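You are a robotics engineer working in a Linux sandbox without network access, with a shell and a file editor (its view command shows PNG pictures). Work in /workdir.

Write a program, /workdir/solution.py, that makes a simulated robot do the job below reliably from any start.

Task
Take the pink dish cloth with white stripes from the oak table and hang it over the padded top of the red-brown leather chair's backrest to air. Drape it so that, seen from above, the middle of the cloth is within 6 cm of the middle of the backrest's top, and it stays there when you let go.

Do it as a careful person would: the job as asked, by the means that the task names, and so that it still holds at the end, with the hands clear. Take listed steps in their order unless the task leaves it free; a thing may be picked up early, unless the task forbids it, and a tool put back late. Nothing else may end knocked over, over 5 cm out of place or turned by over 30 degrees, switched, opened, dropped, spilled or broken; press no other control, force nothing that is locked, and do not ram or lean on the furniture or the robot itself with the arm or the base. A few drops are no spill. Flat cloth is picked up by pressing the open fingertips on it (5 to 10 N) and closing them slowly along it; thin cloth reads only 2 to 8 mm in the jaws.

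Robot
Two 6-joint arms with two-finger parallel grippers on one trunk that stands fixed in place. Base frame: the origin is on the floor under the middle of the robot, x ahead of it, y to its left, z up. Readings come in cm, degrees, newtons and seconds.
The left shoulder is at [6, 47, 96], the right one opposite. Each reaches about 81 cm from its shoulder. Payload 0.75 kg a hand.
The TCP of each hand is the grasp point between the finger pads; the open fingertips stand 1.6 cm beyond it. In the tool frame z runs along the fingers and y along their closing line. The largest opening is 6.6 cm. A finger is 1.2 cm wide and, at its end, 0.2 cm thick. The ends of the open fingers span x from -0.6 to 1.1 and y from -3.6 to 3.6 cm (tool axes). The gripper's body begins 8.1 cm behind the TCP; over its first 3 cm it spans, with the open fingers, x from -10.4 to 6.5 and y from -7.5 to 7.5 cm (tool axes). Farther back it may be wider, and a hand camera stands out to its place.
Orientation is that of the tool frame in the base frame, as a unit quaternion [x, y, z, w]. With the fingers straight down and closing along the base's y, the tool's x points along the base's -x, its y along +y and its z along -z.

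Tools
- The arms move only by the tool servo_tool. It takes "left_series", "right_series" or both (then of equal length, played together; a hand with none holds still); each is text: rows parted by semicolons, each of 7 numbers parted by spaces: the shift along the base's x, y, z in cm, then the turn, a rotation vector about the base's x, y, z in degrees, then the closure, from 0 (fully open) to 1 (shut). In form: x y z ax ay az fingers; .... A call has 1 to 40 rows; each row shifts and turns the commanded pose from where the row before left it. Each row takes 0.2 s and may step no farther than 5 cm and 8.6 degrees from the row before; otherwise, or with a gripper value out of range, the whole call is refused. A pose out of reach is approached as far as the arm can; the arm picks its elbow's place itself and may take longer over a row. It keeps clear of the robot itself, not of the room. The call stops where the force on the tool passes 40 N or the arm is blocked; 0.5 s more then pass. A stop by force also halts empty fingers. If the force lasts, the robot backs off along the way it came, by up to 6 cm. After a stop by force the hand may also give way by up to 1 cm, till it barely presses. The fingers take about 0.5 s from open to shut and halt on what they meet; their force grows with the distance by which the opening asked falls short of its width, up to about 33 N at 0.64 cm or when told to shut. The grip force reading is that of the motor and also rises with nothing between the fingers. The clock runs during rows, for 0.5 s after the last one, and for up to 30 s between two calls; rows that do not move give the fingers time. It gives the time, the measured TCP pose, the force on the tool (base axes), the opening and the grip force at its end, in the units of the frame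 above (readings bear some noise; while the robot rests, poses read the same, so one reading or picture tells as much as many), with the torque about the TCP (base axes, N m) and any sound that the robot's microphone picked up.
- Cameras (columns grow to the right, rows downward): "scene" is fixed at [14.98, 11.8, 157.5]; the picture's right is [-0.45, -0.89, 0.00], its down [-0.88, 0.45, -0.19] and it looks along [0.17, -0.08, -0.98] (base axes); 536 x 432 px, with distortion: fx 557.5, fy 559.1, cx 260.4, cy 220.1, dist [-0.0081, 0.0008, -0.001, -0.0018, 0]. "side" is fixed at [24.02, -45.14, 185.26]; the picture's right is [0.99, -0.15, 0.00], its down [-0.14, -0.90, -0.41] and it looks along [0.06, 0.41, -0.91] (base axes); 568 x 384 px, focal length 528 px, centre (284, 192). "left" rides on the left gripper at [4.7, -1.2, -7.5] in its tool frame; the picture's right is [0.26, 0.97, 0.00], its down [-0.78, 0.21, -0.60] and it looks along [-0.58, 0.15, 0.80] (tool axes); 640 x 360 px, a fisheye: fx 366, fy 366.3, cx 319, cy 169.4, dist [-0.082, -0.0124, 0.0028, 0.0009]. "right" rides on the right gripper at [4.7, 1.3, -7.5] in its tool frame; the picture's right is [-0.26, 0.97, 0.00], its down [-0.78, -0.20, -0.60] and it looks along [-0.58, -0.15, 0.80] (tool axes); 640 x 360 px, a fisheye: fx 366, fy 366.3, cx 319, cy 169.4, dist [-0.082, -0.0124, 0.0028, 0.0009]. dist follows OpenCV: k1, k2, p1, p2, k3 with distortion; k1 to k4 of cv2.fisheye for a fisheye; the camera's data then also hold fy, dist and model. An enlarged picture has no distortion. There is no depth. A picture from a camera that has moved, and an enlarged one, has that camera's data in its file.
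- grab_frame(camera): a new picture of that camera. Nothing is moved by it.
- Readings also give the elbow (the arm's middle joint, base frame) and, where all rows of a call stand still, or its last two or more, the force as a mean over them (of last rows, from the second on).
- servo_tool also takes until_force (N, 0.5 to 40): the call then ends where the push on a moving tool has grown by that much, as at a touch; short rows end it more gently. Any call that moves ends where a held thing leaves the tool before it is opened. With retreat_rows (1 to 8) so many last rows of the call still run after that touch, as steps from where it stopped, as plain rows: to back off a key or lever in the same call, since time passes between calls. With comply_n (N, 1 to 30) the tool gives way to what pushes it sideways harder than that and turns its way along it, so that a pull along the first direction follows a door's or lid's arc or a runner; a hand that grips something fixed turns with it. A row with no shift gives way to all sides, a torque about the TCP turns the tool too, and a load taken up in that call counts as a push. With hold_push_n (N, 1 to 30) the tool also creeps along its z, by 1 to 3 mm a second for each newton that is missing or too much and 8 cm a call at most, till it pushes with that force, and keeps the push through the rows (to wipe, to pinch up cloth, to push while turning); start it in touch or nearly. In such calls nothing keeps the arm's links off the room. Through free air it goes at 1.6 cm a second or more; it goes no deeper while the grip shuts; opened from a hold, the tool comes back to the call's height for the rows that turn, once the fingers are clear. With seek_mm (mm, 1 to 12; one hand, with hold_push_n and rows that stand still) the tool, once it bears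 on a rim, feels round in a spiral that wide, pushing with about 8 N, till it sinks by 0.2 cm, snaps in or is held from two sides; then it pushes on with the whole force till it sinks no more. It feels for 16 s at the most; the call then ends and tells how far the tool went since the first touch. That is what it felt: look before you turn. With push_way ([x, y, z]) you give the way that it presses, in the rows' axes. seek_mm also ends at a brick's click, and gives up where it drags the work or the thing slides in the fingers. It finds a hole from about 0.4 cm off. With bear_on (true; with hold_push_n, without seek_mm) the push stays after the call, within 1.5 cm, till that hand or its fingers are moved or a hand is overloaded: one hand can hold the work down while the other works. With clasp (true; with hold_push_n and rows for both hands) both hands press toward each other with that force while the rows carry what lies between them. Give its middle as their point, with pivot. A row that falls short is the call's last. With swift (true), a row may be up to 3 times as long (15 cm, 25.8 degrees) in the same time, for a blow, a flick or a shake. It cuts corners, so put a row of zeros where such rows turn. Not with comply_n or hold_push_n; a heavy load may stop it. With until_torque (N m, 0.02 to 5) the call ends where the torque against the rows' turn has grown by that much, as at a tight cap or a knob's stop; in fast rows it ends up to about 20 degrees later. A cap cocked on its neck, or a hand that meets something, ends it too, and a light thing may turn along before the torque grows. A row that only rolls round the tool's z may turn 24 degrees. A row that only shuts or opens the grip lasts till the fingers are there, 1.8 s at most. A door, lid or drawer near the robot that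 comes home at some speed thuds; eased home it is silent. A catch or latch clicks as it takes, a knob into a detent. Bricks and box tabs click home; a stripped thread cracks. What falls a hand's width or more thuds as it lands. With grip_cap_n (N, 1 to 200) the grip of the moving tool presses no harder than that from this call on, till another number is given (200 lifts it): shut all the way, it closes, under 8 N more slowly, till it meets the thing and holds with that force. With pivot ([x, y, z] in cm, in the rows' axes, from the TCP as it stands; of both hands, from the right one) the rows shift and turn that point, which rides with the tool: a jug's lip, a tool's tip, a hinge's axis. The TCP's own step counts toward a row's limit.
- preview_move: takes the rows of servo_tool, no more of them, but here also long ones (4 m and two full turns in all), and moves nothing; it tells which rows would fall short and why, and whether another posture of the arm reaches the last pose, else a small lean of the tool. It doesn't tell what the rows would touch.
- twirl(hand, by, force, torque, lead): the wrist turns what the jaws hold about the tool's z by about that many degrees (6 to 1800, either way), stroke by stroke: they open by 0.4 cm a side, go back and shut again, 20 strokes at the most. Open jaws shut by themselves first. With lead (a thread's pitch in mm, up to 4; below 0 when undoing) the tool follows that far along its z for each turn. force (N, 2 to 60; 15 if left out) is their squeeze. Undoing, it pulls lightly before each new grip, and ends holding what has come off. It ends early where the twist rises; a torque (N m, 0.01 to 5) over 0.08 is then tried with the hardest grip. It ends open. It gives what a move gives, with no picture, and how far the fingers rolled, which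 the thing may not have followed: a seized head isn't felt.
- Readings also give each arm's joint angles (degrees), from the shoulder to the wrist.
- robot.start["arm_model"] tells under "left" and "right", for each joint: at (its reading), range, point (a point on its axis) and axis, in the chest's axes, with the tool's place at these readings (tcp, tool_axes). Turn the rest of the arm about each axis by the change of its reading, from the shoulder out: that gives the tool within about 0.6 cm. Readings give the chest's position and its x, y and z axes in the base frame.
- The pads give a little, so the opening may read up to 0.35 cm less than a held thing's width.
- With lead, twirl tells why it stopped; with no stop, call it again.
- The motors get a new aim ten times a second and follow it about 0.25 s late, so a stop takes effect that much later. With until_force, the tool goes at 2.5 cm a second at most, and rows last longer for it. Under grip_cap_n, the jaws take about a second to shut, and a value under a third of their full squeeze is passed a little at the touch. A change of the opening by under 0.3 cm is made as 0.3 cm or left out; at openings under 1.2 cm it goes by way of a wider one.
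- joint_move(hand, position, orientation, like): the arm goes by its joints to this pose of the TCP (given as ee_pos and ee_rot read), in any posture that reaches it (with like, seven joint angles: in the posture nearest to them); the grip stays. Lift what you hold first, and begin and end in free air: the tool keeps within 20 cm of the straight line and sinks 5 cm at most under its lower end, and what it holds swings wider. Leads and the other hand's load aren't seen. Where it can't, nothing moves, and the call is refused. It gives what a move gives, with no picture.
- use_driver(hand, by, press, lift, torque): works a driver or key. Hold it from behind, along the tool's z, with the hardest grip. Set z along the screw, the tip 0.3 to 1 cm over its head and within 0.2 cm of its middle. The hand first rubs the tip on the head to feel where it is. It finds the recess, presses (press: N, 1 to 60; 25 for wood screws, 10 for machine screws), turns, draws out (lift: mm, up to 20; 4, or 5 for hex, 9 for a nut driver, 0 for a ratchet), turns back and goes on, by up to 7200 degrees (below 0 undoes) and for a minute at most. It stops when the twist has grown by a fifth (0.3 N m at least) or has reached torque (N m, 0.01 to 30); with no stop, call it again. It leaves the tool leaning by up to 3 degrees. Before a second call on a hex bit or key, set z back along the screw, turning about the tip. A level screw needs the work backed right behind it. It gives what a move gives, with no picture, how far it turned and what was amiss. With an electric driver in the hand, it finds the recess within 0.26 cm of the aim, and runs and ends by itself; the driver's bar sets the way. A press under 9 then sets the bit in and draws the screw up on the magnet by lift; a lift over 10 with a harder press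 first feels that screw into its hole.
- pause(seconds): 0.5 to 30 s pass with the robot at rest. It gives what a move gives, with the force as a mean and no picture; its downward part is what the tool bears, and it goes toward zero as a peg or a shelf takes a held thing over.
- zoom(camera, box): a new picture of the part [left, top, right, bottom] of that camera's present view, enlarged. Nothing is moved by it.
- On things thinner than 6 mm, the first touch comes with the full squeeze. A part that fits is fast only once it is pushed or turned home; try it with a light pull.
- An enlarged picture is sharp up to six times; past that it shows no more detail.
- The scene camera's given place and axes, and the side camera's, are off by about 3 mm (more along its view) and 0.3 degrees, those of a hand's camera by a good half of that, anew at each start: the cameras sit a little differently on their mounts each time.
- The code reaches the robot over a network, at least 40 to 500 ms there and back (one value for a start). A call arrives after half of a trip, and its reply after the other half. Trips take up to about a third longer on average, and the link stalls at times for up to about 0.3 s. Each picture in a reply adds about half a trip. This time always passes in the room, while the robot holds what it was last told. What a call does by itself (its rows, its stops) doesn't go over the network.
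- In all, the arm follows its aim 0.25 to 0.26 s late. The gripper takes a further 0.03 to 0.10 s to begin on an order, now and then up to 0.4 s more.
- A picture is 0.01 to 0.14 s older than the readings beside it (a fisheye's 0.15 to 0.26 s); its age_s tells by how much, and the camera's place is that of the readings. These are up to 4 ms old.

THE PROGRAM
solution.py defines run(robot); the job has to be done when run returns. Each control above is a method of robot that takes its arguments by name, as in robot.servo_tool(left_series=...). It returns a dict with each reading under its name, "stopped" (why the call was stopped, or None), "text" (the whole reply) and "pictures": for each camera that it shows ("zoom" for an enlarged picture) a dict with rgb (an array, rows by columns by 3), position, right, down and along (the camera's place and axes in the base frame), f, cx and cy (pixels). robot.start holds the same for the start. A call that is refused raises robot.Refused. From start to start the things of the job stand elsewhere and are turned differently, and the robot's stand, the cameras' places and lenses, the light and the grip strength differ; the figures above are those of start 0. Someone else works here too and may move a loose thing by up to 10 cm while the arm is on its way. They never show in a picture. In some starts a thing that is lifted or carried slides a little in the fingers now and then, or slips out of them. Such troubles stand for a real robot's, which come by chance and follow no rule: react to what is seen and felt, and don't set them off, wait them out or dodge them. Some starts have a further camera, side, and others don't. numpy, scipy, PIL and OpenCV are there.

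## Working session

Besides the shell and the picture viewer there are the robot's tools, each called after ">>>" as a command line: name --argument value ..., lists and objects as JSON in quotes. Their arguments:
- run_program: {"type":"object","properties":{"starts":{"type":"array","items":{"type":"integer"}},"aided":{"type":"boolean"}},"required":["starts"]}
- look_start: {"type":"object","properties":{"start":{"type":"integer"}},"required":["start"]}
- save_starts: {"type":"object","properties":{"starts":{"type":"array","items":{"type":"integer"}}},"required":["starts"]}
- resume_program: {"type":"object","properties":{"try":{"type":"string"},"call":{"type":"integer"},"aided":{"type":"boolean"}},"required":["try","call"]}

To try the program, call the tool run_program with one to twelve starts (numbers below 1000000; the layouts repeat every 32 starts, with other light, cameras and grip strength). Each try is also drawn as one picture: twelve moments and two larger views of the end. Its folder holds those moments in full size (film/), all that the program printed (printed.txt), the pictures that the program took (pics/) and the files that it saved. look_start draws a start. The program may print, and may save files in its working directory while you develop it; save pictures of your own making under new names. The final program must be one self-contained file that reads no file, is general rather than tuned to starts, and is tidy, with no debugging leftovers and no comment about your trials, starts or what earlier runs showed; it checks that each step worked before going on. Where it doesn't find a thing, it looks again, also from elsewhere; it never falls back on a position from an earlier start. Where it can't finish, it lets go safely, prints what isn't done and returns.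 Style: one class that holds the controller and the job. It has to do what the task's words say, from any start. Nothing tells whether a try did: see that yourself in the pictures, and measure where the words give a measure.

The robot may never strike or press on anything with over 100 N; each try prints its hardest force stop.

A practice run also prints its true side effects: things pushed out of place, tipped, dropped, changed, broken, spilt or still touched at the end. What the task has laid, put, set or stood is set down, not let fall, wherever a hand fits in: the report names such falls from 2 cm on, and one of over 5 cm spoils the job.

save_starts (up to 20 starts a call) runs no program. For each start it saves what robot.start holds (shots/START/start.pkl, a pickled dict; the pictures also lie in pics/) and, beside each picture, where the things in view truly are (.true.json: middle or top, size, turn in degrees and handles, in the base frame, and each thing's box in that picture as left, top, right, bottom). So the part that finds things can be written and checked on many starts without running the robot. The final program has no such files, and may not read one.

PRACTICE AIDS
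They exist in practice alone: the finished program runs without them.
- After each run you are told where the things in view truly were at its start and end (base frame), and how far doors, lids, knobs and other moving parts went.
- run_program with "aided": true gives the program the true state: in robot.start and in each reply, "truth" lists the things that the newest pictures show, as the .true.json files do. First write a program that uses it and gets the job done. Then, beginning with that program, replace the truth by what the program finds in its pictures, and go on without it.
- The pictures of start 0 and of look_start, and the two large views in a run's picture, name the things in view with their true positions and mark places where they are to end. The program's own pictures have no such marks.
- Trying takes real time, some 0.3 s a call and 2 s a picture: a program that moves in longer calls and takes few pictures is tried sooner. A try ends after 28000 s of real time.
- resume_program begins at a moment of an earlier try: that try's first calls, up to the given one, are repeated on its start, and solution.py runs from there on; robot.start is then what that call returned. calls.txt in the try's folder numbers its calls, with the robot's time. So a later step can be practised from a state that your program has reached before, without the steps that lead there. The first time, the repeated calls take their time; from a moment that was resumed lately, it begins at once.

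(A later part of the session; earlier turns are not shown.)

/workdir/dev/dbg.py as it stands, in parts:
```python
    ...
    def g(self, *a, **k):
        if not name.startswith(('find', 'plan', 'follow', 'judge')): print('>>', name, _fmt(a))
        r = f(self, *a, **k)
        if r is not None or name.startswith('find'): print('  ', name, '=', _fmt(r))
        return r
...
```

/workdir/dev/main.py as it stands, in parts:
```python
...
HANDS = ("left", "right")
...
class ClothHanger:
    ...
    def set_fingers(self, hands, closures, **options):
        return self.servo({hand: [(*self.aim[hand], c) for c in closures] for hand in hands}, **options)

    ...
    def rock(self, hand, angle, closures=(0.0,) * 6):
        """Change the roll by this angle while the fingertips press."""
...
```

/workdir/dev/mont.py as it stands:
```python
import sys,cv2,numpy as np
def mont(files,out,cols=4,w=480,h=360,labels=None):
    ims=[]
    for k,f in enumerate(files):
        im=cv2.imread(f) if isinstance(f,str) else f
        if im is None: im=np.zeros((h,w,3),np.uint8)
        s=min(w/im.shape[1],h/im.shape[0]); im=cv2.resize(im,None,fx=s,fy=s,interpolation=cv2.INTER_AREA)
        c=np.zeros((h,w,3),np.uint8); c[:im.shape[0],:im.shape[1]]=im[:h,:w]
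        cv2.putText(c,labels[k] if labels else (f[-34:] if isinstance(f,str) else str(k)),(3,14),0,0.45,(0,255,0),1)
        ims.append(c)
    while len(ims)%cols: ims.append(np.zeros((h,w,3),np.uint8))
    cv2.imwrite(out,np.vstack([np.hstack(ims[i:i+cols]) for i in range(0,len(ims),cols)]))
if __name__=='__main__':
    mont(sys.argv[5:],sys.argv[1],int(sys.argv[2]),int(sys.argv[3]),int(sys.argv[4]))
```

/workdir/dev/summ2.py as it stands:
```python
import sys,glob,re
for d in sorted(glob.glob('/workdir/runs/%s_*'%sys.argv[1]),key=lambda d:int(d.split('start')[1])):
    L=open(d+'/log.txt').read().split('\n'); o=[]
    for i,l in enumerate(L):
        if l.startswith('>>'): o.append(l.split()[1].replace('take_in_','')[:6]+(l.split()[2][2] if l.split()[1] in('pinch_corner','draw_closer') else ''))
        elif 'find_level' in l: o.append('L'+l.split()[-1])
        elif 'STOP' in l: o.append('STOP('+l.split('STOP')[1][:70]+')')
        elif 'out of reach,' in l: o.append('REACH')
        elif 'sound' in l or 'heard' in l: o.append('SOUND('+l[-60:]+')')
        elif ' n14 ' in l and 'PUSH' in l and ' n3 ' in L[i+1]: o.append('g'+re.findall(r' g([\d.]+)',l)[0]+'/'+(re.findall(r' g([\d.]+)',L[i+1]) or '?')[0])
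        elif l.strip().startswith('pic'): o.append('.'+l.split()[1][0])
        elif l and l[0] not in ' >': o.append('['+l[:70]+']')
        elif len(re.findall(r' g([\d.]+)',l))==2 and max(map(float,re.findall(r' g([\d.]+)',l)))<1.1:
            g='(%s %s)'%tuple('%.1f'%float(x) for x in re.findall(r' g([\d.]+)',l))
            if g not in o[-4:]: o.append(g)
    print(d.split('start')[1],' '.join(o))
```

>>> run_program --starts '[64016,64010,320,64001,64006,64014,64018,327,332,335]'

```text
start 64016: the program ran to its end; ended at 322 s after 151 calls; force stops 1, the hardest at 40 N; side effects: none; picture: runs/042_start64016/film.png
truly, at the start (base frame, cm): dish cloth middle [56.9, 26.9, 76.1], its own corners [[72.8, 42.4, 76.1], [42.5, 42.7, 76.1], [41.7, 12.3, 76.1], [71.9, 12.1, 76.1]], 100% lying open; leather chair middle [41.7, 0.0, 38.2], turned 90.0 degrees; paper sheet middle [44.3, -9.1, 76.0], its own corners [[36.0, -24.3, 76.0], [54.0, -23.5, 76.0], [52.7, 6.1, 76.0], [34.7, 5.4, 76.0]], 100% lying open; yellow toy truck tipper bed middle [66.4, 5.9, 80.6], turned to -0.0 degrees (shut 0.0, open 55.0); rear wheels middle [66.1, 8.0, 77.7], turned to -0.0 degrees (shut 0.0, open 360.0); glue pack middle [56.4, -24.0, 81.7], turned -65.0 degrees; toy truck middle [66.7, 4.0, 80.4], turned -82.0 degrees; front wheels middle [67.3, -0.5, 77.7], turned to -0.0 degrees (shut 0.0, open 360.0); plastic tub middle [57.9, -29.0, 79.8], turned -90.0 degrees; masking tape roll middle [58.7, -30.8, 79.4], turned -90.0 degrees
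truly, at the end (base frame, cm): dish cloth middle [44.5, 36.6, 78.1], its own corners [[51.1, 26.9, 76.1], [44.0, 40.1, 79.3], [41.3, 26.1, 76.1], [46.4, 36.2, 76.2]], 16% lying open; leather chair middle [41.7, 0.0, 38.2], turned 90.0 degrees; glue pack middle [56.4, -24.0, 81.7], turned -65.0 degrees; masking tape roll middle [58.7, -30.8, 79.4], turned -90.0 degrees; plastic tub middle [57.9, -29.0, 79.8], turned -90.0 degrees; paper sheet middle [42.6, -9.8, 76.0], its own corners [[36.1, -25.9, 76.0], [53.9, -23.0, 76.0], [49.1, 6.3, 76.3], [31.8, 3.3, 74.2]], 100% lying open
truly, parts that move: yellow toy truck tipper bed turns from 0 (shut) to 55 (open) degrees: -0 at the start, -0 to -0 on the way, -0 at the end; rear wheels turns from 0 (shut) to 360 (open) degrees: -0 at the start, -0 to -0 on the way, -0 at the end; front wheels turns from 0 (shut) to 360 (open) degrees: -0 at the start, -0 to -0 on the way, -0 at the end
Setback: the cloth slipped out of the fingers
Setback: the arm was stopped short
Setback: the pinch caught no cloth
Not done: the cloth is not hung over the backrest; the pinch caught no cloth

start 64010: the program ran to its end; ended at 128 s after 53 calls; force stops 0; side effects: none; picture: runs/042_start64010/film.png
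truly, at the start (base frame, cm): dish cloth middle [61.9, 21.9, 76.1], its own corners [[77.8, 37.4, 76.1], [47.5, 37.7, 76.1], [46.7, 7.3, 76.1], [76.9, 7.0, 76.1]], 100% lying open; leather chair middle [46.7, -5.0, 38.2], turned 90.0 degrees; paper sheet middle [49.3, -14.1, 76.0], its own corners [[41.0, -29.3, 76.0], [59.0, -28.5, 76.0], [57.7, 1.1, 76.0], [39.7, 0.3, 76.0]], 100% lying open; glue pack middle [61.4, -29.0, 81.7], turned -65.0 degrees; plastic tub middle [62.9, -34.0, 79.8], turned -90.0 degrees; masking tape roll middle [63.7, -35.8, 79.4], turned -90.0 degrees
truly, at the end (base frame, cm): dish cloth middle [32.1, -5.4, 73.2], its own corners [[26.5, 9.9, 67.0], [37.0, 10.2, 67.0], [38.4, -19.4, 65.4], [26.3, -20.4, 68.2]], 42% lying open; leather chair middle [46.8, -5.0, 38.2], turned 90.0 degrees; glue pack middle [61.4, -29.0, 81.7], turned -65.0 degrees; masking tape roll middle [63.7, -35.8, 79.4], turned -90.0 degrees; plastic tub middle [62.9, -34.0, 79.8], turned -90.0 degrees; paper sheet middle [49.6, -14.0, 76.0], its own corners [[41.0, -29.1, 76.0], [59.0, -28.5, 76.0], [58.1, 1.1, 76.5], [40.1, 0.6, 76.0]], 100% lying open
truly, parts that move: rear wheels turns from 0 (shut) to 360 (open) degrees: -0 at the start, -0 to -0 on the way, -0 at the end; yellow toy truck tipper bed turns from 0 (shut) to 55 (open) degrees: -0 at the start, -0 to -0 on the way, -0 at the end; front wheels turns from 0 (shut) to 360 (open) degrees: -0 at the start, -0 to -0 on the way, -0 at the end
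The cloth hangs over the middle of the backrest.

start 320: the program ran to its end; ended at 165 s after 69 calls; force stops 0; side effects: none; picture: runs/042_start320/film.png
truly, at the start (base frame, cm): dish cloth middle [56.9, 26.9, 76.1], its own corners [[72.8, 42.4, 76.1], [42.5, 42.7, 76.1], [41.7, 12.3, 76.1], [71.9, 12.0, 76.1]], 100% lying open; leather chair middle [41.7, 0.0, 38.2], turned 90.0 degrees; paper sheet middle [44.3, -9.1, 76.0], its own corners [[36.0, -24.3, 76.0], [54.0, -23.5, 76.0], [52.7, 6.1, 76.0], [34.7, 5.3, 76.0]], 100% lying open; glue pack middle [56.4, -24.0, 81.7], turned -65.0 degrees; plastic tub middle [57.9, -29.0, 79.8], turned -90.0 degrees; masking tape roll middle [58.7, -30.8, 79.4], turned -90.0 degrees; small speaker middle [72.0, -35.8, 81.5], turned -90.0 degrees
truly, at the end (base frame, cm): dish cloth middle [27.2, 0.3, 73.3], its own corners [[21.3, 16.1, 68.0], [33.3, 15.5, 66.0], [33.7, -14.2, 66.0], [21.4, -14.3, 68.1]], 42% lying open; leather chair middle [41.8, 0.0, 38.2], turned 90.0 degrees; glue pack middle [56.4, -24.0, 81.7], turned -65.0 degrees; masking tape roll middle [58.7, -30.8, 79.4], turned -90.0 degrees; plastic tub middle [57.9, -29.0, 79.8], turned -90.0 degrees; paper sheet middle [44.4, -9.1, 76.0], its own corners [[36.0, -24.3, 76.0], [54.0, -23.5, 76.0], [52.7, 6.1, 76.5], [34.8, 5.4, 76.0]], 100% lying open
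truly, parts that move: rear wheels turns from 0 (shut) to 360 (open) degrees: -0 at the start, -0 to -0 on the way, -0 at the end; yellow toy truck tipper bed turns from 0 (shut) to 55 (open) degrees: -0 at the start, -0 to -0 on the way, -0 at the end; front wheels turns from 0 (shut) to 360 (open) degrees: -0 at the start, -0 to -0 on the way, -0 at the end
The cloth hangs over the middle of the backrest.

start 64001: the program ran to its end; ended at 108 s after 50 calls; force stops 0; side effects: none; picture: runs/042_start64001/film.png
truly, at the start (base frame, cm): dish cloth middle [56.9, 26.9, 76.1], its own corners [[72.8, 42.4, 76.1], [42.5, 42.7, 76.1], [41.7, 12.3, 76.1], [71.9, 12.0, 76.1]], 100% lying open; leather chair middle [41.7, 0.0, 38.2], turned 90.0 degrees; paper sheet middle [44.3, -9.1, 76.0], its own corners [[36.0, -24.3, 76.0], [54.0, -23.5, 76.0], [52.7, 6.1, 76.0], [34.7, 5.3, 76.0]], 100% lying open; glue pack middle [56.4, -24.0, 81.7], turned -65.0 degrees; plastic tub middle [57.9, -29.0, 79.8], turned -90.0 degrees; masking tape roll middle [58.7, -30.8, 79.4], turned -90.0 degrees
truly, at the end (base frame, cm): dish cloth middle [28.2, 0.8, 72.7], its own corners [[21.0, 17.1, 71.0], [32.9, 15.5, 62.5], [33.6, -14.4, 63.5], [20.7, -13.2, 70.2]], 42% lying open; leather chair middle [41.8, 0.0, 38.2], turned 90.0 degrees; glue pack middle [56.4, -24.0, 81.7], turned -65.0 degrees; masking tape roll middle [58.7, -30.8, 79.4], turned -90.0 degrees; plastic tub middle [57.9, -29.0, 79.8], turned -90.0 degrees; paper sheet middle [44.4, -9.0, 76.1], its own corners [[36.0, -24.2, 76.0], [54.0, -23.5, 76.0], [52.9, 6.1, 76.6], [34.9, 5.5, 76.1]], 100% lying open
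The cloth hangs over the middle of the backrest.

start 64006: the program ran to its end; ended at 441 s after 158 calls; force stops 1, the hardest at 47 N; side effects: none; picture: runs/042_start64006/film.png
truly, at the start (base frame, cm): dish cloth middle [56.9, 26.9, 76.1], its own corners [[72.8, 42.4, 76.1], [42.5, 42.7, 76.1], [41.7, 12.3, 76.1], [71.9, 12.1, 76.1]], 100% lying open; leather chair middle [41.7, 0.0, 38.2], turned 90.0 degrees; paper sheet middle [44.3, -9.1, 76.0], its own corners [[36.0, -24.3, 76.0], [54.0, -23.5, 76.0], [52.7, 6.1, 76.0], [34.7, 5.4, 76.0]], 100% lying open; glue pack middle [56.4, -24.0, 81.7], turned -65.0 degrees; plastic tub middle [57.9, -29.0, 79.8], turned -90.0 degrees; masking tape roll middle [58.7, -30.8, 79.4], turned -90.0 degrees
truly, at the end (base frame, cm): dish cloth middle [45.4, 33.9, 78.0], its own corners [[41.8, 23.5, 76.1], [45.2, 38.2, 76.1], [52.0, 31.4, 76.7], [44.3, 30.8, 76.2]], 18% lying open; leather chair middle [41.7, 0.0, 38.2], turned 90.0 degrees; glue pack middle [56.4, -24.0, 81.7], turned -65.0 degrees; masking tape roll middle [58.7, -30.8, 79.4], turned -90.0 degrees; plastic tub middle [57.9, -29.0, 79.8], turned -90.0 degrees; paper sheet middle [44.3, -9.1, 76.0], its own corners [[36.0, -24.3, 76.0], [54.0, -23.5, 76.0], [52.6, 6.1, 76.4], [34.7, 5.4, 76.0]], 100% lying open
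truly, parts that move: rear wheels turns from 0 (shut) to 360 (open) degrees: -0 at the start, -0 to 0.3 on the way, 0.3 at the end; yellow toy truck tipper bed turns from 0 (shut) to 55 (open) degrees: -0 at the start, -0 to -0 on the way, -0 at the end; front wheels turns from 0 (shut) to 360 (open) degrees: -0 at the start, -0 to 0.3 on the way, 0.3 at the end
Setback: the cloth slipped out of the fingers
Setback: the arm was stopped short
Not done: the cloth is not hung over the backrest; the arm was stopped short

start 64014: the program ran to its end; ended at 123 s after 56 calls; force stops 0; side effects: none; picture: runs/042_start64014/film.png
truly, at the start (base frame, cm): dish cloth middle [56.9, 21.9, 76.1], its own corners [[72.8, 37.4, 76.1], [42.5, 37.7, 76.1], [41.7, 7.3, 76.1], [71.9, 7.1, 76.1]], 100% lying open; leather chair middle [41.7, -5.0, 38.2], turned 90.0 degrees; paper sheet middle [44.3, -14.1, 76.0], its own corners [[36.0, -29.3, 76.0], [54.0, -28.5, 76.0], [52.7, 1.1, 76.0], [34.7, 0.4, 76.0]], 100% lying open; glue pack middle [56.4, -29.0, 81.7], turned -65.0 degrees; yellow toy truck tipper bed middle [62.1, 0.9, 80.6], turned to -0.0 degrees (shut 0.0, open 55.0); rear wheels middle [61.8, 3.0, 77.7], turned to -0.0 degrees (shut 0.0, open 360.0); plastic tub middle [57.9, -34.0, 79.8], turned -90.0 degrees; masking tape roll middle [58.7, -35.8, 79.4], turned -90.0 degrees; toy truck middle [62.4, -1.0, 80.4], turned -82.0 degrees; front wheels middle [63.0, -5.5, 77.7], turned to -0.0 degrees (shut 0.0, open 360.0)
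truly, at the end (base frame, cm): dish cloth middle [27.5, -5.3, 73.1], its own corners [[21.2, 11.1, 69.1], [32.7, 9.3, 64.7], [34.0, -20.5, 65.9], [21.2, -19.2, 68.2]], 42% lying open; leather chair middle [41.7, -5.0, 38.2], turned 90.0 degrees; glue pack middle [56.4, -29.0, 81.7], turned -65.0 degrees; masking tape roll middle [58.7, -35.8, 79.4], turned -90.0 degrees; plastic tub middle [57.9, -34.0, 79.8], turned -90.0 degrees; paper sheet middle [44.4, -14.0, 76.0], its own corners [[36.0, -29.2, 76.0], [54.0, -28.5, 76.0], [52.8, 1.1, 76.4], [34.9, 0.4, 76.0]], 100% lying open
truly, parts that move: yellow toy truck tipper bed turns from 0 (shut) to 55 (open) degrees: -0 at the start, -0 to -0 on the way, -0 at the end; rear wheels turns from 0 (shut) to 360 (open) degrees: -0 at the start, -0 to -0 on the way, -0 at the end; front wheels turns from 0 (shut) to 360 (open) degrees: -0 at the start, -0 to -0 on the way, -0 at the end
The cloth hangs over the middle of the backrest.

start 64018: the program ran to its end; ended at 118 s after 56 calls; force stops 0; side effects: none; picture: runs/042_start64018/film.png
truly, at the start (base frame, cm): dish cloth middle [61.9, 21.9, 76.1], its own corners [[77.8, 37.4, 76.1], [47.5, 37.7, 76.1], [46.7, 7.3, 76.1], [76.9, 7.0, 76.1]], 100% lying open; leather chair middle [46.7, -5.0, 38.2], turned 90.0 degrees; paper sheet middle [49.3, -14.1, 76.0], its own corners [[41.0, -29.3, 76.0], [59.0, -28.5, 76.0], [57.7, 1.1, 76.0], [39.7, 0.3, 76.0]], 100% lying open; glue pack middle [61.4, -29.0, 81.7], turned -65.0 degrees; plastic tub middle [62.9, -34.0, 79.8], turned -90.0 degrees; masking tape roll middle [63.7, -35.8, 79.4], turned -90.0 degrees
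truly, at the end (base frame, cm): dish cloth middle [33.3, -4.8, 72.7], its own corners [[26.2, 11.1, 70.8], [37.6, 10.2, 62.7], [38.6, -19.5, 62.9], [25.9, -19.2, 71.0]], 42% lying open; leather chair middle [46.8, -5.0, 38.2], turned 90.0 degrees; glue pack middle [61.4, -29.0, 81.7], turned -65.0 degrees; masking tape roll middle [63.7, -35.8, 79.4], turned -90.0 degrees; plastic tub middle [62.9, -34.0, 79.8], turned -90.0 degrees; paper sheet middle [49.6, -13.9, 76.0], its own corners [[41.0, -29.0, 76.0], [59.0, -28.5, 76.0], [58.2, 1.1, 76.5], [40.3, 0.7, 76.0]], 100% lying open
The cloth hangs over the middle of the backrest.

start 327: the program ran to its end; ended at 250 s after 105 calls; force stops 0; side effects: none; picture: runs/042_start327/film.png
truly, at the start (base frame, cm): dish cloth middle [56.9, 26.9, 76.1], its own corners [[72.8, 42.4, 76.1], [42.5, 42.7, 76.1], [41.7, 12.3, 76.1], [71.9, 12.0, 76.1]], 100% lying open; leather chair middle [41.7, 0.0, 38.2], turned 90.0 degrees; paper sheet middle [44.3, -9.1, 76.0], its own corners [[36.0, -24.3, 76.0], [54.0, -23.5, 76.0], [52.7, 6.1, 76.0], [34.7, 5.3, 76.0]], 100% lying open; glue pack middle [56.4, -24.0, 81.7], turned -65.0 degrees; plastic tub middle [57.9, -29.0, 79.8], turned -90.0 degrees; masking tape roll middle [58.7, -30.8, 79.4], turned -90.0 degrees; yellow toy truck tipper bed middle [77.6, 12.1, 80.6], turned to -0.0 degrees (shut 0.0, open 55.0); rear wheels middle [77.3, 14.1, 77.7], turned to -0.0 degrees (shut 0.0, open 360.0); toy truck middle [77.9, 10.2, 80.4], turned -82.0 degrees; front wheels middle [78.5, 5.7, 77.7], turned to -0.0 degrees (shut 0.0, open 360.0)
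truly, at the end (base frame, cm): dish cloth middle [28.5, 0.2, 72.5], its own corners [[20.8, 16.3, 71.8], [32.0, 15.4, 62.6], [32.8, -14.8, 62.5], [20.8, -14.1, 71.6]], 43% lying open; leather chair middle [41.7, 0.0, 38.2], turned 90.0 degrees; glue pack middle [56.4, -24.0, 81.7], turned -65.0 degrees; masking tape roll middle [58.7, -30.8, 79.4], turned -90.0 degrees; plastic tub middle [57.9, -29.0, 79.8], turned -90.0 degrees; paper sheet middle [44.5, -9.0, 76.0], its own corners [[36.0, -24.1, 76.0], [54.0, -23.5, 76.0], [52.9, 6.1, 76.5], [35.0, 5.6, 76.0]], 100% lying open
truly, parts that move: yellow toy truck tipper bed turns from 0 (shut) to 55 (open) degrees: -0 at the start, -0 to -0 on the way, -0 at the end; rear wheels turns from 0 (shut) to 360 (open) degrees: -0 at the start, -0 to -0 on the way, -0 at the end; front wheels turns from 0 (shut) to 360 (open) degrees: -0 at the start, -0 to -0 on the way, -0 at the end
Setback: the pinch caught no cloth
The cloth hangs over the middle of the backrest.

start 332: the program ran to its end; ended at 171 s after 86 calls; force stops 0; side effects: none; picture: runs/042_start332/film.png
truly, at the start (base frame, cm): dish cloth middle [56.9, 21.9, 76.1], its own corners [[72.8, 37.4, 76.1], [42.5, 37.7, 76.1], [41.7, 7.3, 76.1], [71.9, 7.1, 76.1]], 100% lying open; leather chair middle [41.7, -5.0, 38.2], turned 90.0 degrees; glue pack middle [56.4, -29.0, 81.7], turned -65.0 degrees; paper sheet middle [44.3, -14.1, 76.0], its own corners [[36.0, -29.3, 76.0], [54.0, -28.5, 76.0], [52.7, 1.1, 76.0], [34.7, 0.4, 76.0]], 100% lying open; plastic tub middle [57.9, -34.0, 79.8], turned -90.0 degrees; masking tape roll middle [58.7, -35.8, 79.4], turned -90.0 degrees; yellow toy truck tipper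 bed middle [61.4, 0.9, 80.6], turned to -0.0 degrees (shut 0.0, open 55.0); rear wheels middle [61.1, 3.0, 77.7], turned to -0.0 degrees (shut 0.0, open 360.0); toy truck middle [61.7, -1.0, 80.4], turned -82.0 degrees; front wheels middle [62.3, -5.5, 77.7], turned to -0.0 degrees (shut 0.0, open 360.0); small speaker middle [72.0, -40.8, 81.5], turned -90.0 degrees; silver tinsel bag middle [79.4, -31.4, 81.7]; cleaner bottle middle [81.1, -20.1, 84.0], turned -80.0 degrees
truly, at the end (base frame, cm): dish cloth middle [27.0, -5.6, 73.3], its own corners [[21.5, 10.1, 67.1], [32.5, 9.5, 66.6], [33.9, -20.3, 67.2], [21.7, -20.0, 67.6]], 42% lying open; leather chair middle [41.8, -5.0, 38.2], turned 90.0 degrees; glue pack middle [56.4, -29.0, 81.7], turned -65.0 degrees; masking tape roll middle [58.7, -35.8, 79.4], turned -90.0 degrees; plastic tub middle [57.9, -34.0, 79.8], turned -90.0 degrees; paper sheet middle [44.3, -14.1, 76.0], its own corners [[36.0, -29.4, 76.0], [54.0, -28.5, 76.0], [52.6, 1.1, 76.4], [34.6, 0.3, 76.0]], 100% lying open
truly, parts that move: yellow toy truck tipper bed turns from 0 (shut) to 55 (open) degrees: -0 at the start, -0 to -0 on the way, -0 at the end; rear wheels turns from 0 (shut) to 360 (open) degrees: -0 at the start, -0 to -0 on the way, -0 at the end; front wheels turns from 0 (shut) to 360 (open) degrees: -0 at the start, -0 to -0 on the way, -0 at the end
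Setback: the fingertips do not land on the corner
The cloth hangs over the middle of the backrest.

start 335: the program ran to its end; ended at 115 s after 51 calls; force stops 0; side effects: none; picture: runs/042_start335/film.png
truly, at the start (base frame, cm): dish cloth middle [56.9, 26.9, 76.1], its own corners [[72.8, 42.4, 76.1], [42.5, 42.7, 76.1], [41.7, 12.3, 76.1], [71.9, 12.1, 76.1]], 100% lying open; leather chair middle [41.7, 0.0, 38.2], turned 90.0 degrees; paper sheet middle [44.3, -9.1, 76.0], its own corners [[36.0, -24.3, 76.0], [54.0, -23.5, 76.0], [52.7, 6.1, 76.0], [34.7, 5.4, 76.0]], 100% lying open; glue pack middle [56.4, -24.0, 81.7], turned -65.0 degrees; plastic tub middle [57.9, -29.0, 79.8], turned -90.0 degrees; masking tape roll middle [58.7, -30.8, 79.4], turned -90.0 degrees; toy truck middle [63.1, 4.0, 80.4], turned -82.0 degrees; front wheels middle [63.7, -0.5, 77.7], turned to -0.0 degrees (shut 0.0, open 360.0); yellow toy truck tipper bed middle [62.8, 5.9, 80.6], turned to -0.0 degrees (shut 0.0, open 55.0); rear wheels middle [62.5, 8.0, 77.7], turned to -0.0 degrees (shut 0.0, open 360.0); small speaker middle [72.0, -35.8, 81.5], turned -90.0 degrees; cleaner bottle middle [81.1, -15.1, 84.0], turned -80.0 degrees; silver tinsel bag middle [79.4, -26.4, 81.7]
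truly, at the end (base frame, cm): dish cloth middle [27.0, -0.3, 73.3], its own corners [[21.5, 16.1, 67.6], [32.3, 14.3, 66.6], [34.2, -15.2, 67.4], [21.0, -14.2, 67.0]], 42% lying open; leather chair middle [41.7, 0.0, 38.2], turned 90.0 degrees; glue pack middle [56.4, -24.0, 81.7], turned -65.0 degrees; masking tape roll middle [58.7, -30.8, 79.4], turned -90.0 degrees; plastic tub middle [57.9, -29.0, 79.8], turned -90.0 degrees; paper sheet middle [44.5, -9.0, 76.0], its own corners [[36.0, -24.2, 76.0], [54.0, -23.5, 76.0], [52.9, 6.1, 76.5], [34.9, 5.5, 76.0]], 100% lying open
truly, parts that move: front wheels turns from 0 (shut) to 360 (open) degrees: -0 at the start, -0 to 0.4 on the way, 0.4 at the end; yellow toy truck tipper bed turns from 0 (shut) to 55 (open) degrees: -0 at the start, -0 to -0 on the way, -0 at the end; rear wheels turns from 0 (shut) to 360 (open) degrees: -0 at the start, -0 to 0.4 on the way, 0.4 at the end
The cloth hangs over the middle of the backrest.
```

```bash
cd /workdir; N=$(ls runs | tail -1 | cut -c1-3); python3 dev/summ2.py $N | cut -c1-420; python3 dev/mont.py dev/m.png 5 330 240 $(for d in runs/${N}_*; do ls $d/film/*.png | tail -1; done)
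```

```text
320 survey .s both_h .l draw_cl .l pinch_r L-0.76 .r g0.00/0.00 g0.00/0.00 g0.22/0.22 .l pinch_l L-0.13 .l .l g0.23/0.23 drape (0.2 0.2) .s survey .s finish survey .s [The cloth hangs over the middle of the backrest.]
327 survey .s .l both_h .l .l draw_cl .l pinch_r L0.67 .r .r g0.37/0.37 g0.31/0.31 g0.34/0.34 [Setback: the pinch caught no cloth] survey .s both_h .l pinch_r L0.59 .r .r .r g0.22/0.22 .l pinch_l L0.05 .l g0.37/0.37 g0.40/0.40 g0.25/0.25 drape (0.2 0.2) .s survey .s finish survey .s [The cloth hangs over the middle of the backrest.]
332 survey .s .l both_h .l draw_cl .l pinch_r L1.7 .r .r .r .r [Setback: the fingertips do not land on the corner] survey .s both_h .l pinch_r L1.21 .r g0.68/0.68 .l pinch_l L0.02 .l g0.55/0.55 drape (0.5 0.3) .s survey .s finish survey .s [The cloth hangs over the middle of the backrest.]
335 survey .s both_h .l draw_cl .l pinch_r L-0.74 .r g0.20/0.20 .l pinch_l L-0.39 .l g0.22/0.22 drape (0.2 0.2) .s survey .s finish survey .s [The cloth hangs over the middle of the backrest.]
64001 survey .s both_h .l draw_cl .l pinch_r L-0.71 .r g0.66/0.63 .l pinch_l L0.24 .l g0.20/0.20 drape (0.2 0.7) .s (0.2 0.6) survey .s finish survey .s [The cloth hangs over the middle of the backrest.]
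64006 survey .s both_h .l draw_cl .l pinch_r L-1.56 .r .r g0.22/0.22 .l pinch_l L0.32 .l g0.23/0.23 drape (0.2 0.2) .s [Setback: the cloth slipped out of the fingers] put_do STOP( stopped in row 7 (left hand): the held thing left the tool; the comma) [Setback: the arm was stopped short] put_do survey .s .l .l one_ha pinch_ g0.67/0.67 put_do survey .s .l .l one_ha pinch_ STOP( stopped in row 13 (left hand): the held t
64010 survey .s .l both_h .l draw_cl .l pinch_r L1.48 .r g0.68/0.68 .l pinch_l L-0.34 .l g0.22/0.22 drape (0.2 0.7) .s (0.2 0.6) survey .s finish survey .s [The cloth hangs over the middle of the backrest.]
64014 survey .s both_h .l pinch_r L3.23 .r .r .r g0.24/0.24 .l pinch_l L0.32 .l g0.00/0.00 g0.19/0.19 drape (0.2 0.2) .s survey .s finish survey .s [The cloth hangs over the middle of the backrest.]
64016 survey .s both_h .l draw_cl .l pinch_r L-1.96 .r .r g0.20/0.20 .l pinch_l L-0.36 .l g0.72/0.72 drape (0.3 0.2) [Setback: the cloth slipped out of the fingers] put_do STOP( stopped in row 12 (left hand): the held thing left the tool; the comm) [Setback: the arm was stopped short] put_do survey .s .l .l one_ha pinch_ g0.00/0.00 STOP( stopped in row 11 (left hand): the held thing left the tool; the comm) g0.00/0.0
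64018 survey .s both_h .l draw_cl .l pinch_r L-2.72 .r .r g0.18/0.18 .l pinch_l L-0.06 .l g0.21/0.21 drape (0.2 0.2) .s survey .s finish survey .s [The cloth hangs over the middle of the backrest.]
```

```bash
cd /workdir && for s in 64006 64016 327 64001 332 64010 335; do echo "== $s"; grep -E "^>> (drape|put|pinch)|Setback|^     t" runs/042_start$s/log.txt | grep -E "^>>|Setback| g[01]\.[0-9]+/" | python3 -c "
import sys,re
o=[]
for l in sys.stdin:
    if l[0]!=' ': o.append('\n '+l[:24].strip())
    else: o.append(' '.join(l.split()[:2])+':'+','.join(re.findall(r' g([\d.]+/-?\d+)N',l))+(' STOP' if 'STOP' in l else '')+';')
print(' '.join(o)[:900])"; done
```

```text
== 64006

 >> pinch_corner ['right' t65 n14:0.22/33; t67 n3:0.22/33; 
 >> pinch_corner ['left', t99 n14:0.23/8; t101 n3:0.23/9; 
 >> drape [True] t107 n26:0.23/8,0.22/34; t112 n15:0.23/8,0.22/33; t114 n3:0.23/8; t123 n40:0.23/9,0.22/33; t125 n3:0.23/8,0.22/33; 
 Setback: the cloth slipp 
 >> put_down [] t128 n13:0.00/0 STOP; 
 Setback: the arm was sto 
 >> put_down [] t130 n8:0.00/0; t141 n40:0.22/34; t146 n17:0.22/33; t147 n1:0.22/33; 
 >> pinch_rumple ['left', t192 n14:0.67/26; t194 n3:0.67/25; t197 n14:0.59/23; 
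 >> put_down [] t206 n40:0.56/22; t208 n3:0.56/22; t210 n2:0.56/22; 
 >> pinch_rumple ['left', t250 n14:0.59/3 STOP; t256 n3:0.52/4; t267 n14:1.43/0 STOP; t271 n8:0.38/33; t272 n3:0.38/33; t276 n14:0.38/32; 
 >> put_down [] t285 n40:0.38/33; t289 n15:0.38/33; t291 n2:0.38/33; 
 >> pinch_rumple ['left', t334 n14:0.38/33; t336 n3:0.38/33; t340 n14:0.37/33; 
 >> put_down [] t349 n40:0.37/
== 64016

 >> pinch_corner ['right' t49 n14:0.20/33; t50 n3:0.20/33; 
 >> pinch_corner ['left', t76 n14:0.72/17; t77 n3:0.72/18; 
 >> drape [True] t83 n26:0.32/4,0.20/33; 
 Setback: the cloth slipp 
 >> put_down [] t87 n12:0.00/26 STOP; 
 Setback: the arm was sto 
 >> put_down [] t95 n32:0.20/33; t96 n1:0.20/33; 
 >> pinch_rumple ['left', t128 n14:0.00/25; t129 n3:0.00/26; t138 n14:1.44/0 STOP; t143 n8:0.00/26; t144 n3:0.00/26; t152 n14:0.00/24; t153 n3:0.00/25; 
 Setback: the pinch caugh 
 >> pinch_rumple ['left', t182 n14:0.76/29; t184 n3:0.76/29; t187 n14:0.70/27; 
 >> put_down [] t196 n40:0.70/26; t197 n3:0.70/26; t198 n2:0.70/27; 
 >> pinch_rumple ['left', t232 n14:0.82/27; t234 n3:0.82/26; t237 n14:0.80/26; 
 >> put_down [] t245 n40:0.79/26; t249 n14:0.79/26; t250 n2:0.79/26; 
 >> pinch_rumple ['left', t285 n14:0.80/22; t286 n3:0.79/22; t290 n14:0.73/19; 
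 >> put_down [] t298 n40:0.73/19; t
== 327

 >> pinch_corner ['right' t60 n14:0.37/5; t61 n3:0.37/6; t76 n14:0.31/6; t77 n3:0.31/4; t92 n14:0.34/4; t93 n3:0.34/4; 
 Setback: the pinch caugh 
 >> pinch_corner ['right' t146 n14:0.22/20; t147 n3:0.22/20; 
 >> pinch_corner ['left', t173 n14:0.37/6; t174 n3:0.37/6; t187 n14:0.40/6; t188 n3:0.40/6; t196 n14:0.25/20; t198 n3:0.25/20; 
 >> drape [True] t204 n26:0.25/20,0.22/20; t208 n15:0.25/20,0.22/20; t209 n3:0.25/20; t218 n40:0.25/20,0.22/20; t219 n4:0.25/20,0.22/20; t225 n25:0.25/20,0.22/20; t226 n2:0.25/20,0.22/20; t228 n8:0.25/20,0.22/20; t235 n3:0.87/0,1.27/0; t240 n23:1.36/0,1.33/0; t244 n14:1.36/0,1.33/0;
== 64001

 >> pinch_corner ['right' t41 n14:0.66/15; t42 n3:0.63/15; 
 >> pinch_corner ['left', t62 n14:0.20/26; t63 n3:0.20/26; 
 >> drape [True] t68 n26:0.20/26,0.66/15; t72 n15:0.20/26,0.63/14; t73 n3:0.20/25; t82 n40:0.20/26,0.63/15; t83 n4:0.20/26,0.63/14; t89 n25:0.20/26,0.63/14; t90 n2:0.20/26,0.63/14; t92 n8:0.20/26,0.63/14; t94 n3:1.06/0,1.22/0; t99 n23:1.29/0,1.32/0; t102 n14:1.29/0,1.32/0;
== 332

 >> pinch_corner ['right' 
 Setback: the fingertips 
 >> pinch_corner ['right' t100 n14:0.68/17; t102 n3:0.68/16; 
 >> pinch_corner ['left', t123 n14:0.55/19; t124 n3:0.55/19; 
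 >> drape [True] t130 n26:0.51/18,0.27/25; t134 n15:0.51/18,0.27/26; t135 n3:0.51/18; t144 n40:0.51/18,0.27/26; t145 n3:0.51/18,0.27/26; t151 n24:0.51/18,0.27/26; t152 n2:0.51/18,0.27/26; t154 n8:0.49/17,0.27/26; t156 n3:1.18/0,1.29/0; t162 n23:1.29/0,1.37/0; t165 n15:1.29/0,1.37/0;
== 64010

 >> pinch_corner ['right' t51 n14:0.68/13; t52 n3:0.68/12; 
 >> pinch_corner ['left', t80 n14:0.22/9; t81 n3:0.22/8; 
 >> drape [True] t87 n26:0.22/8,0.68/13; t91 n15:0.22/8,0.68/12; t92 n3:0.22/8; t101 n40:0.22/9,0.66/13; t103 n5:0.22/8,0.66/13; t108 n25:0.22/9,0.66/13; t110 n2:0.22/9,0.66/13; t112 n8:0.22/8,0.64/13; t113 n3:1.24/0,1.26/0; t119 n23:1.32/0,1.36/0; t122 n16:1.32/0,1.36/0;
== 335

 >> pinch_corner ['right' t41 n14:0.20/33; t42 n3:0.20/33; 
 >> pinch_corner ['left', t68 n14:0.22/17; t69 n3:0.22/17; 
 >> drape [True] t75 n26:0.22/16,0.20/33; t79 n15:0.22/17,0.20/33; t80 n3:0.22/17; t89 n40:0.22/16,0.20/34; t90 n4:0.22/17,0.20/34; t96 n25:0.22/16,0.20/33; t96 n2:0.22/16,0.20/33; t99 n8:0.22/17,0.20/34; t100 n3:1.12/0,1.10/0; t106 n23:1.31/0,1.30/0; t109 n14:1.31/0,1.30/0;
```

```bash
cd /workdir && grep -A8 ">> drape" runs/042_start64006/log.txt runs/042_start64016/log.txt -h | cut -c1-330; python3 dev/mont.py dev/m.png 4 400 290 $(ls runs/042_start64006/film/*.png | sed -n '3,5p') $(ls runs/042_start64006/pics/*_scene.png | sed -n 3p) $(ls runs/042_start64016/film/*.png | sed -n '2,5p')
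```

```text
>> drape [True]
     t107 n26 l aim[ 45.3  36.3 106.5] tip[ 45.3  36.2 106.1] [-97.0, -9.0, -3.0] r-2.9 z106.14 F[-5.  0. -9.] g0.23/8N r aim[ 42.4  13.4 106.5] tip[ 42.4  13.8 102.1] [72.0, -60.0, 3.0] r1.7 z102.08 F[ 2.  4. -7.] g0.22/34N  
     pic scene
   follow_backrest = [[26.5, -0.88], [1.0, 0.0]]
     t112 n15 l aim[ 42.5  10.6 106.5] tip[ 42.6  10.8 107.2] [-84.0, -18.0, -1.0] r-1.2 z107.16 F[-5.  5. -0.] g0.23/8N r aim[ 42.5 -12.4 106.5] tip[ 42.7 -12.  104. ] [86.0, -14.0, 3.0] r3.3 z103.98 F[ 1.  3. -7.] g0.22/33N  
     t114 n3 l aim[ 42.5  10.6 104.5] tip[ 42.5  10.6 104.7] [-84.0, -15.0, -1.0] r-1.4 z104.73 F[ 3. -1.  7.] g0.23/8N  
     t123 n40 l aim[19.7 10.6 91.1] tip[19.6 10.6 91.5] [-90.0, -9.0, -1.0] r-1.1 z91.49 F[ 1. -3.  7.] g0.23/9N r aim[ 19.8 -12.4  91.1] tip[ 19.8 -12.5  91.4] [90.0, -9.0, 1.0] r0.9 z91.36 F[0. 1. 6.] g0.22/33N  
     t125 n3 l aim[19.7 10.6 88.5] tip[19.6 10.6 88.9] [-90.0, -9.0, -1.0] r-1.1 z88.90 F[ 1. -2.  6.] g0.23/8N r aim[ 19.8 -12.4  88.5] tip[ 19.8 -12.5  88.7] [90.0, -9.0, 1.0] r0.9 z88.72 F[0. 1. 5.] g0.22/33N  
Setback: the cloth slipped out of the fingers
--
>> drape [True]
     t83 n26 l aim[ 44.5  36.8 106.5] tip[ 44.7  36.6 105.9] [-93.0, -13.0, -3.0] r-2.9 z105.91 F[ -4.   1. -10.] g0.32/4N r aim[ 43.4  14.7 106.5] tip[ 43.4  15.2 102.1] [72.0, -66.0, 4.0] r1.8 z102.15 F[ 2.  3. -7.] g0.20/33N  
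Setback: the cloth slipped out of the fingers
>> put_down []
     t87 n12 l aim[ 28.3  41.8 100.7] tip[ 28.3  41.8 100.7] [-30.0, 0.0, -1.0] r-1.2 z100.67 F[-1.  1.  1.] g0.00/26N  STOP stopped in row 12 (left hand): the held thing left the tool; the commanded pose is now the measured one
Setback: the arm was stopped short
>> put_down []
     t88 n2 l aim[ 28.3  41.8 100.7] tip[ 28.3  41.8 100.7] [-30.0, 0.0, -1.0] r-1.2 z100.67 F[-0.  1. -0.] g6.59/0N  
     t95 n32 r aim[44.9 12.2 78. ] tip[45.1 12.6 76.6] [75.0, -46.0, 3.0] r1.9 z76.58 F[-15. -18.  13.] g0.20/33N  
```

View /workdir/dev/m.png

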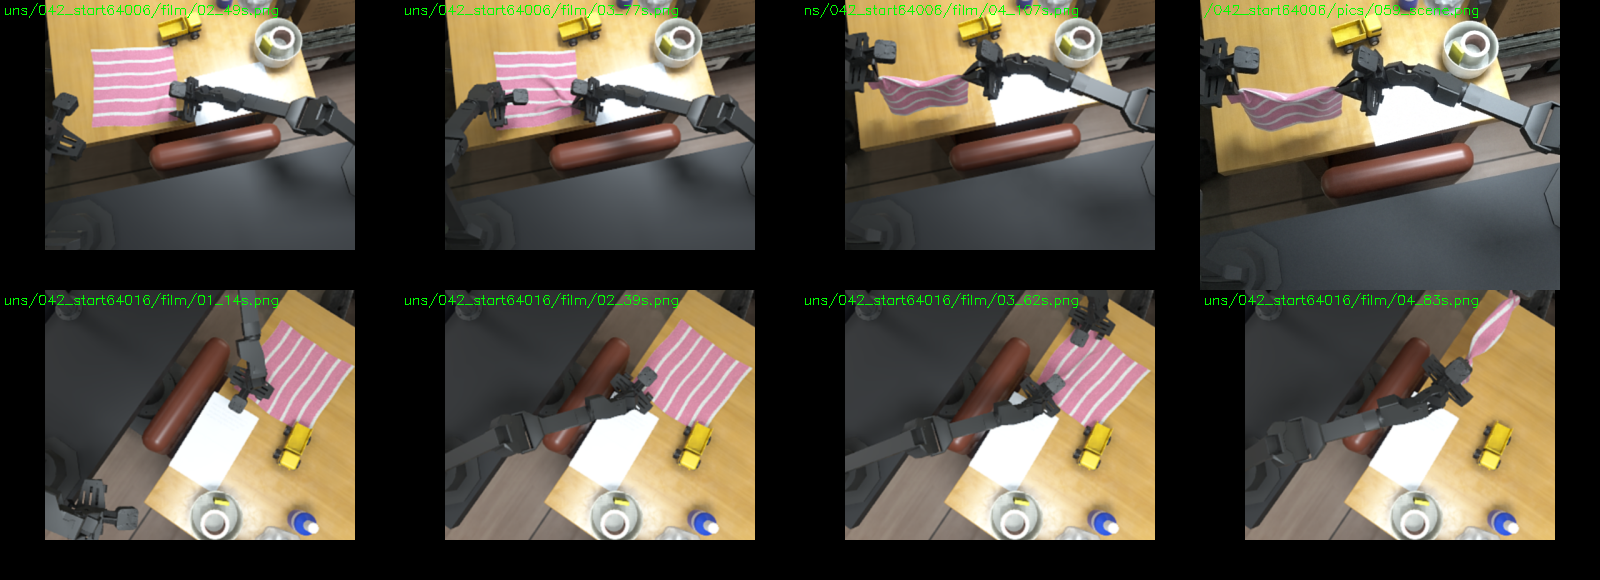

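```bash
cd /workdir && grep -n " 10[0-7]\.\| 9[5-9]\." runs/042_start64006/calls.txt; cat > dev/f3.py <<'E'

def _job(self):
    self.closure = {h: 1.0 for h in HANDS}
    def g(n): print('GAP', n, self.state['time'], [(self.state[h + '_finger_gap'], self.state[h + '_grasp_force']) for h in HANDS], self.state['stopped'])
    L = ['left']
    g('start')
    self.set_fingers(L, [1.0] * 3, grip_cap_n=30); g('cap30')
    self.set_fingers(L, [1.0] * 3, grip_cap_n=200); g('cap200')
    for trial in ([0.99, 1, 1], [0.9, 1, 1], [0.9, 0.9, 1, 1], [0.85, 1, 1]):
        for k in range(6):
            if self.state['left_grasp_force'] < 22: break
            self.set_fingers(L, [0.7] * 2)
            self.rock('left', 0.5 * (-1) ** k, np.linspace(0.72, 1, 4 + k)); g('ramp')
        self.set_fingers(L, trial); g(trial)
ClothHanger.run = _job
E
cat dev/main.py dev/dbg.py dev/f3.py > solution.py
```

```text
41:41 99.2 s servo_tool
42:42 100.8 s servo_tool
43:43 107.1 s servo_tool
44:44 107.7 s grab_frame
```

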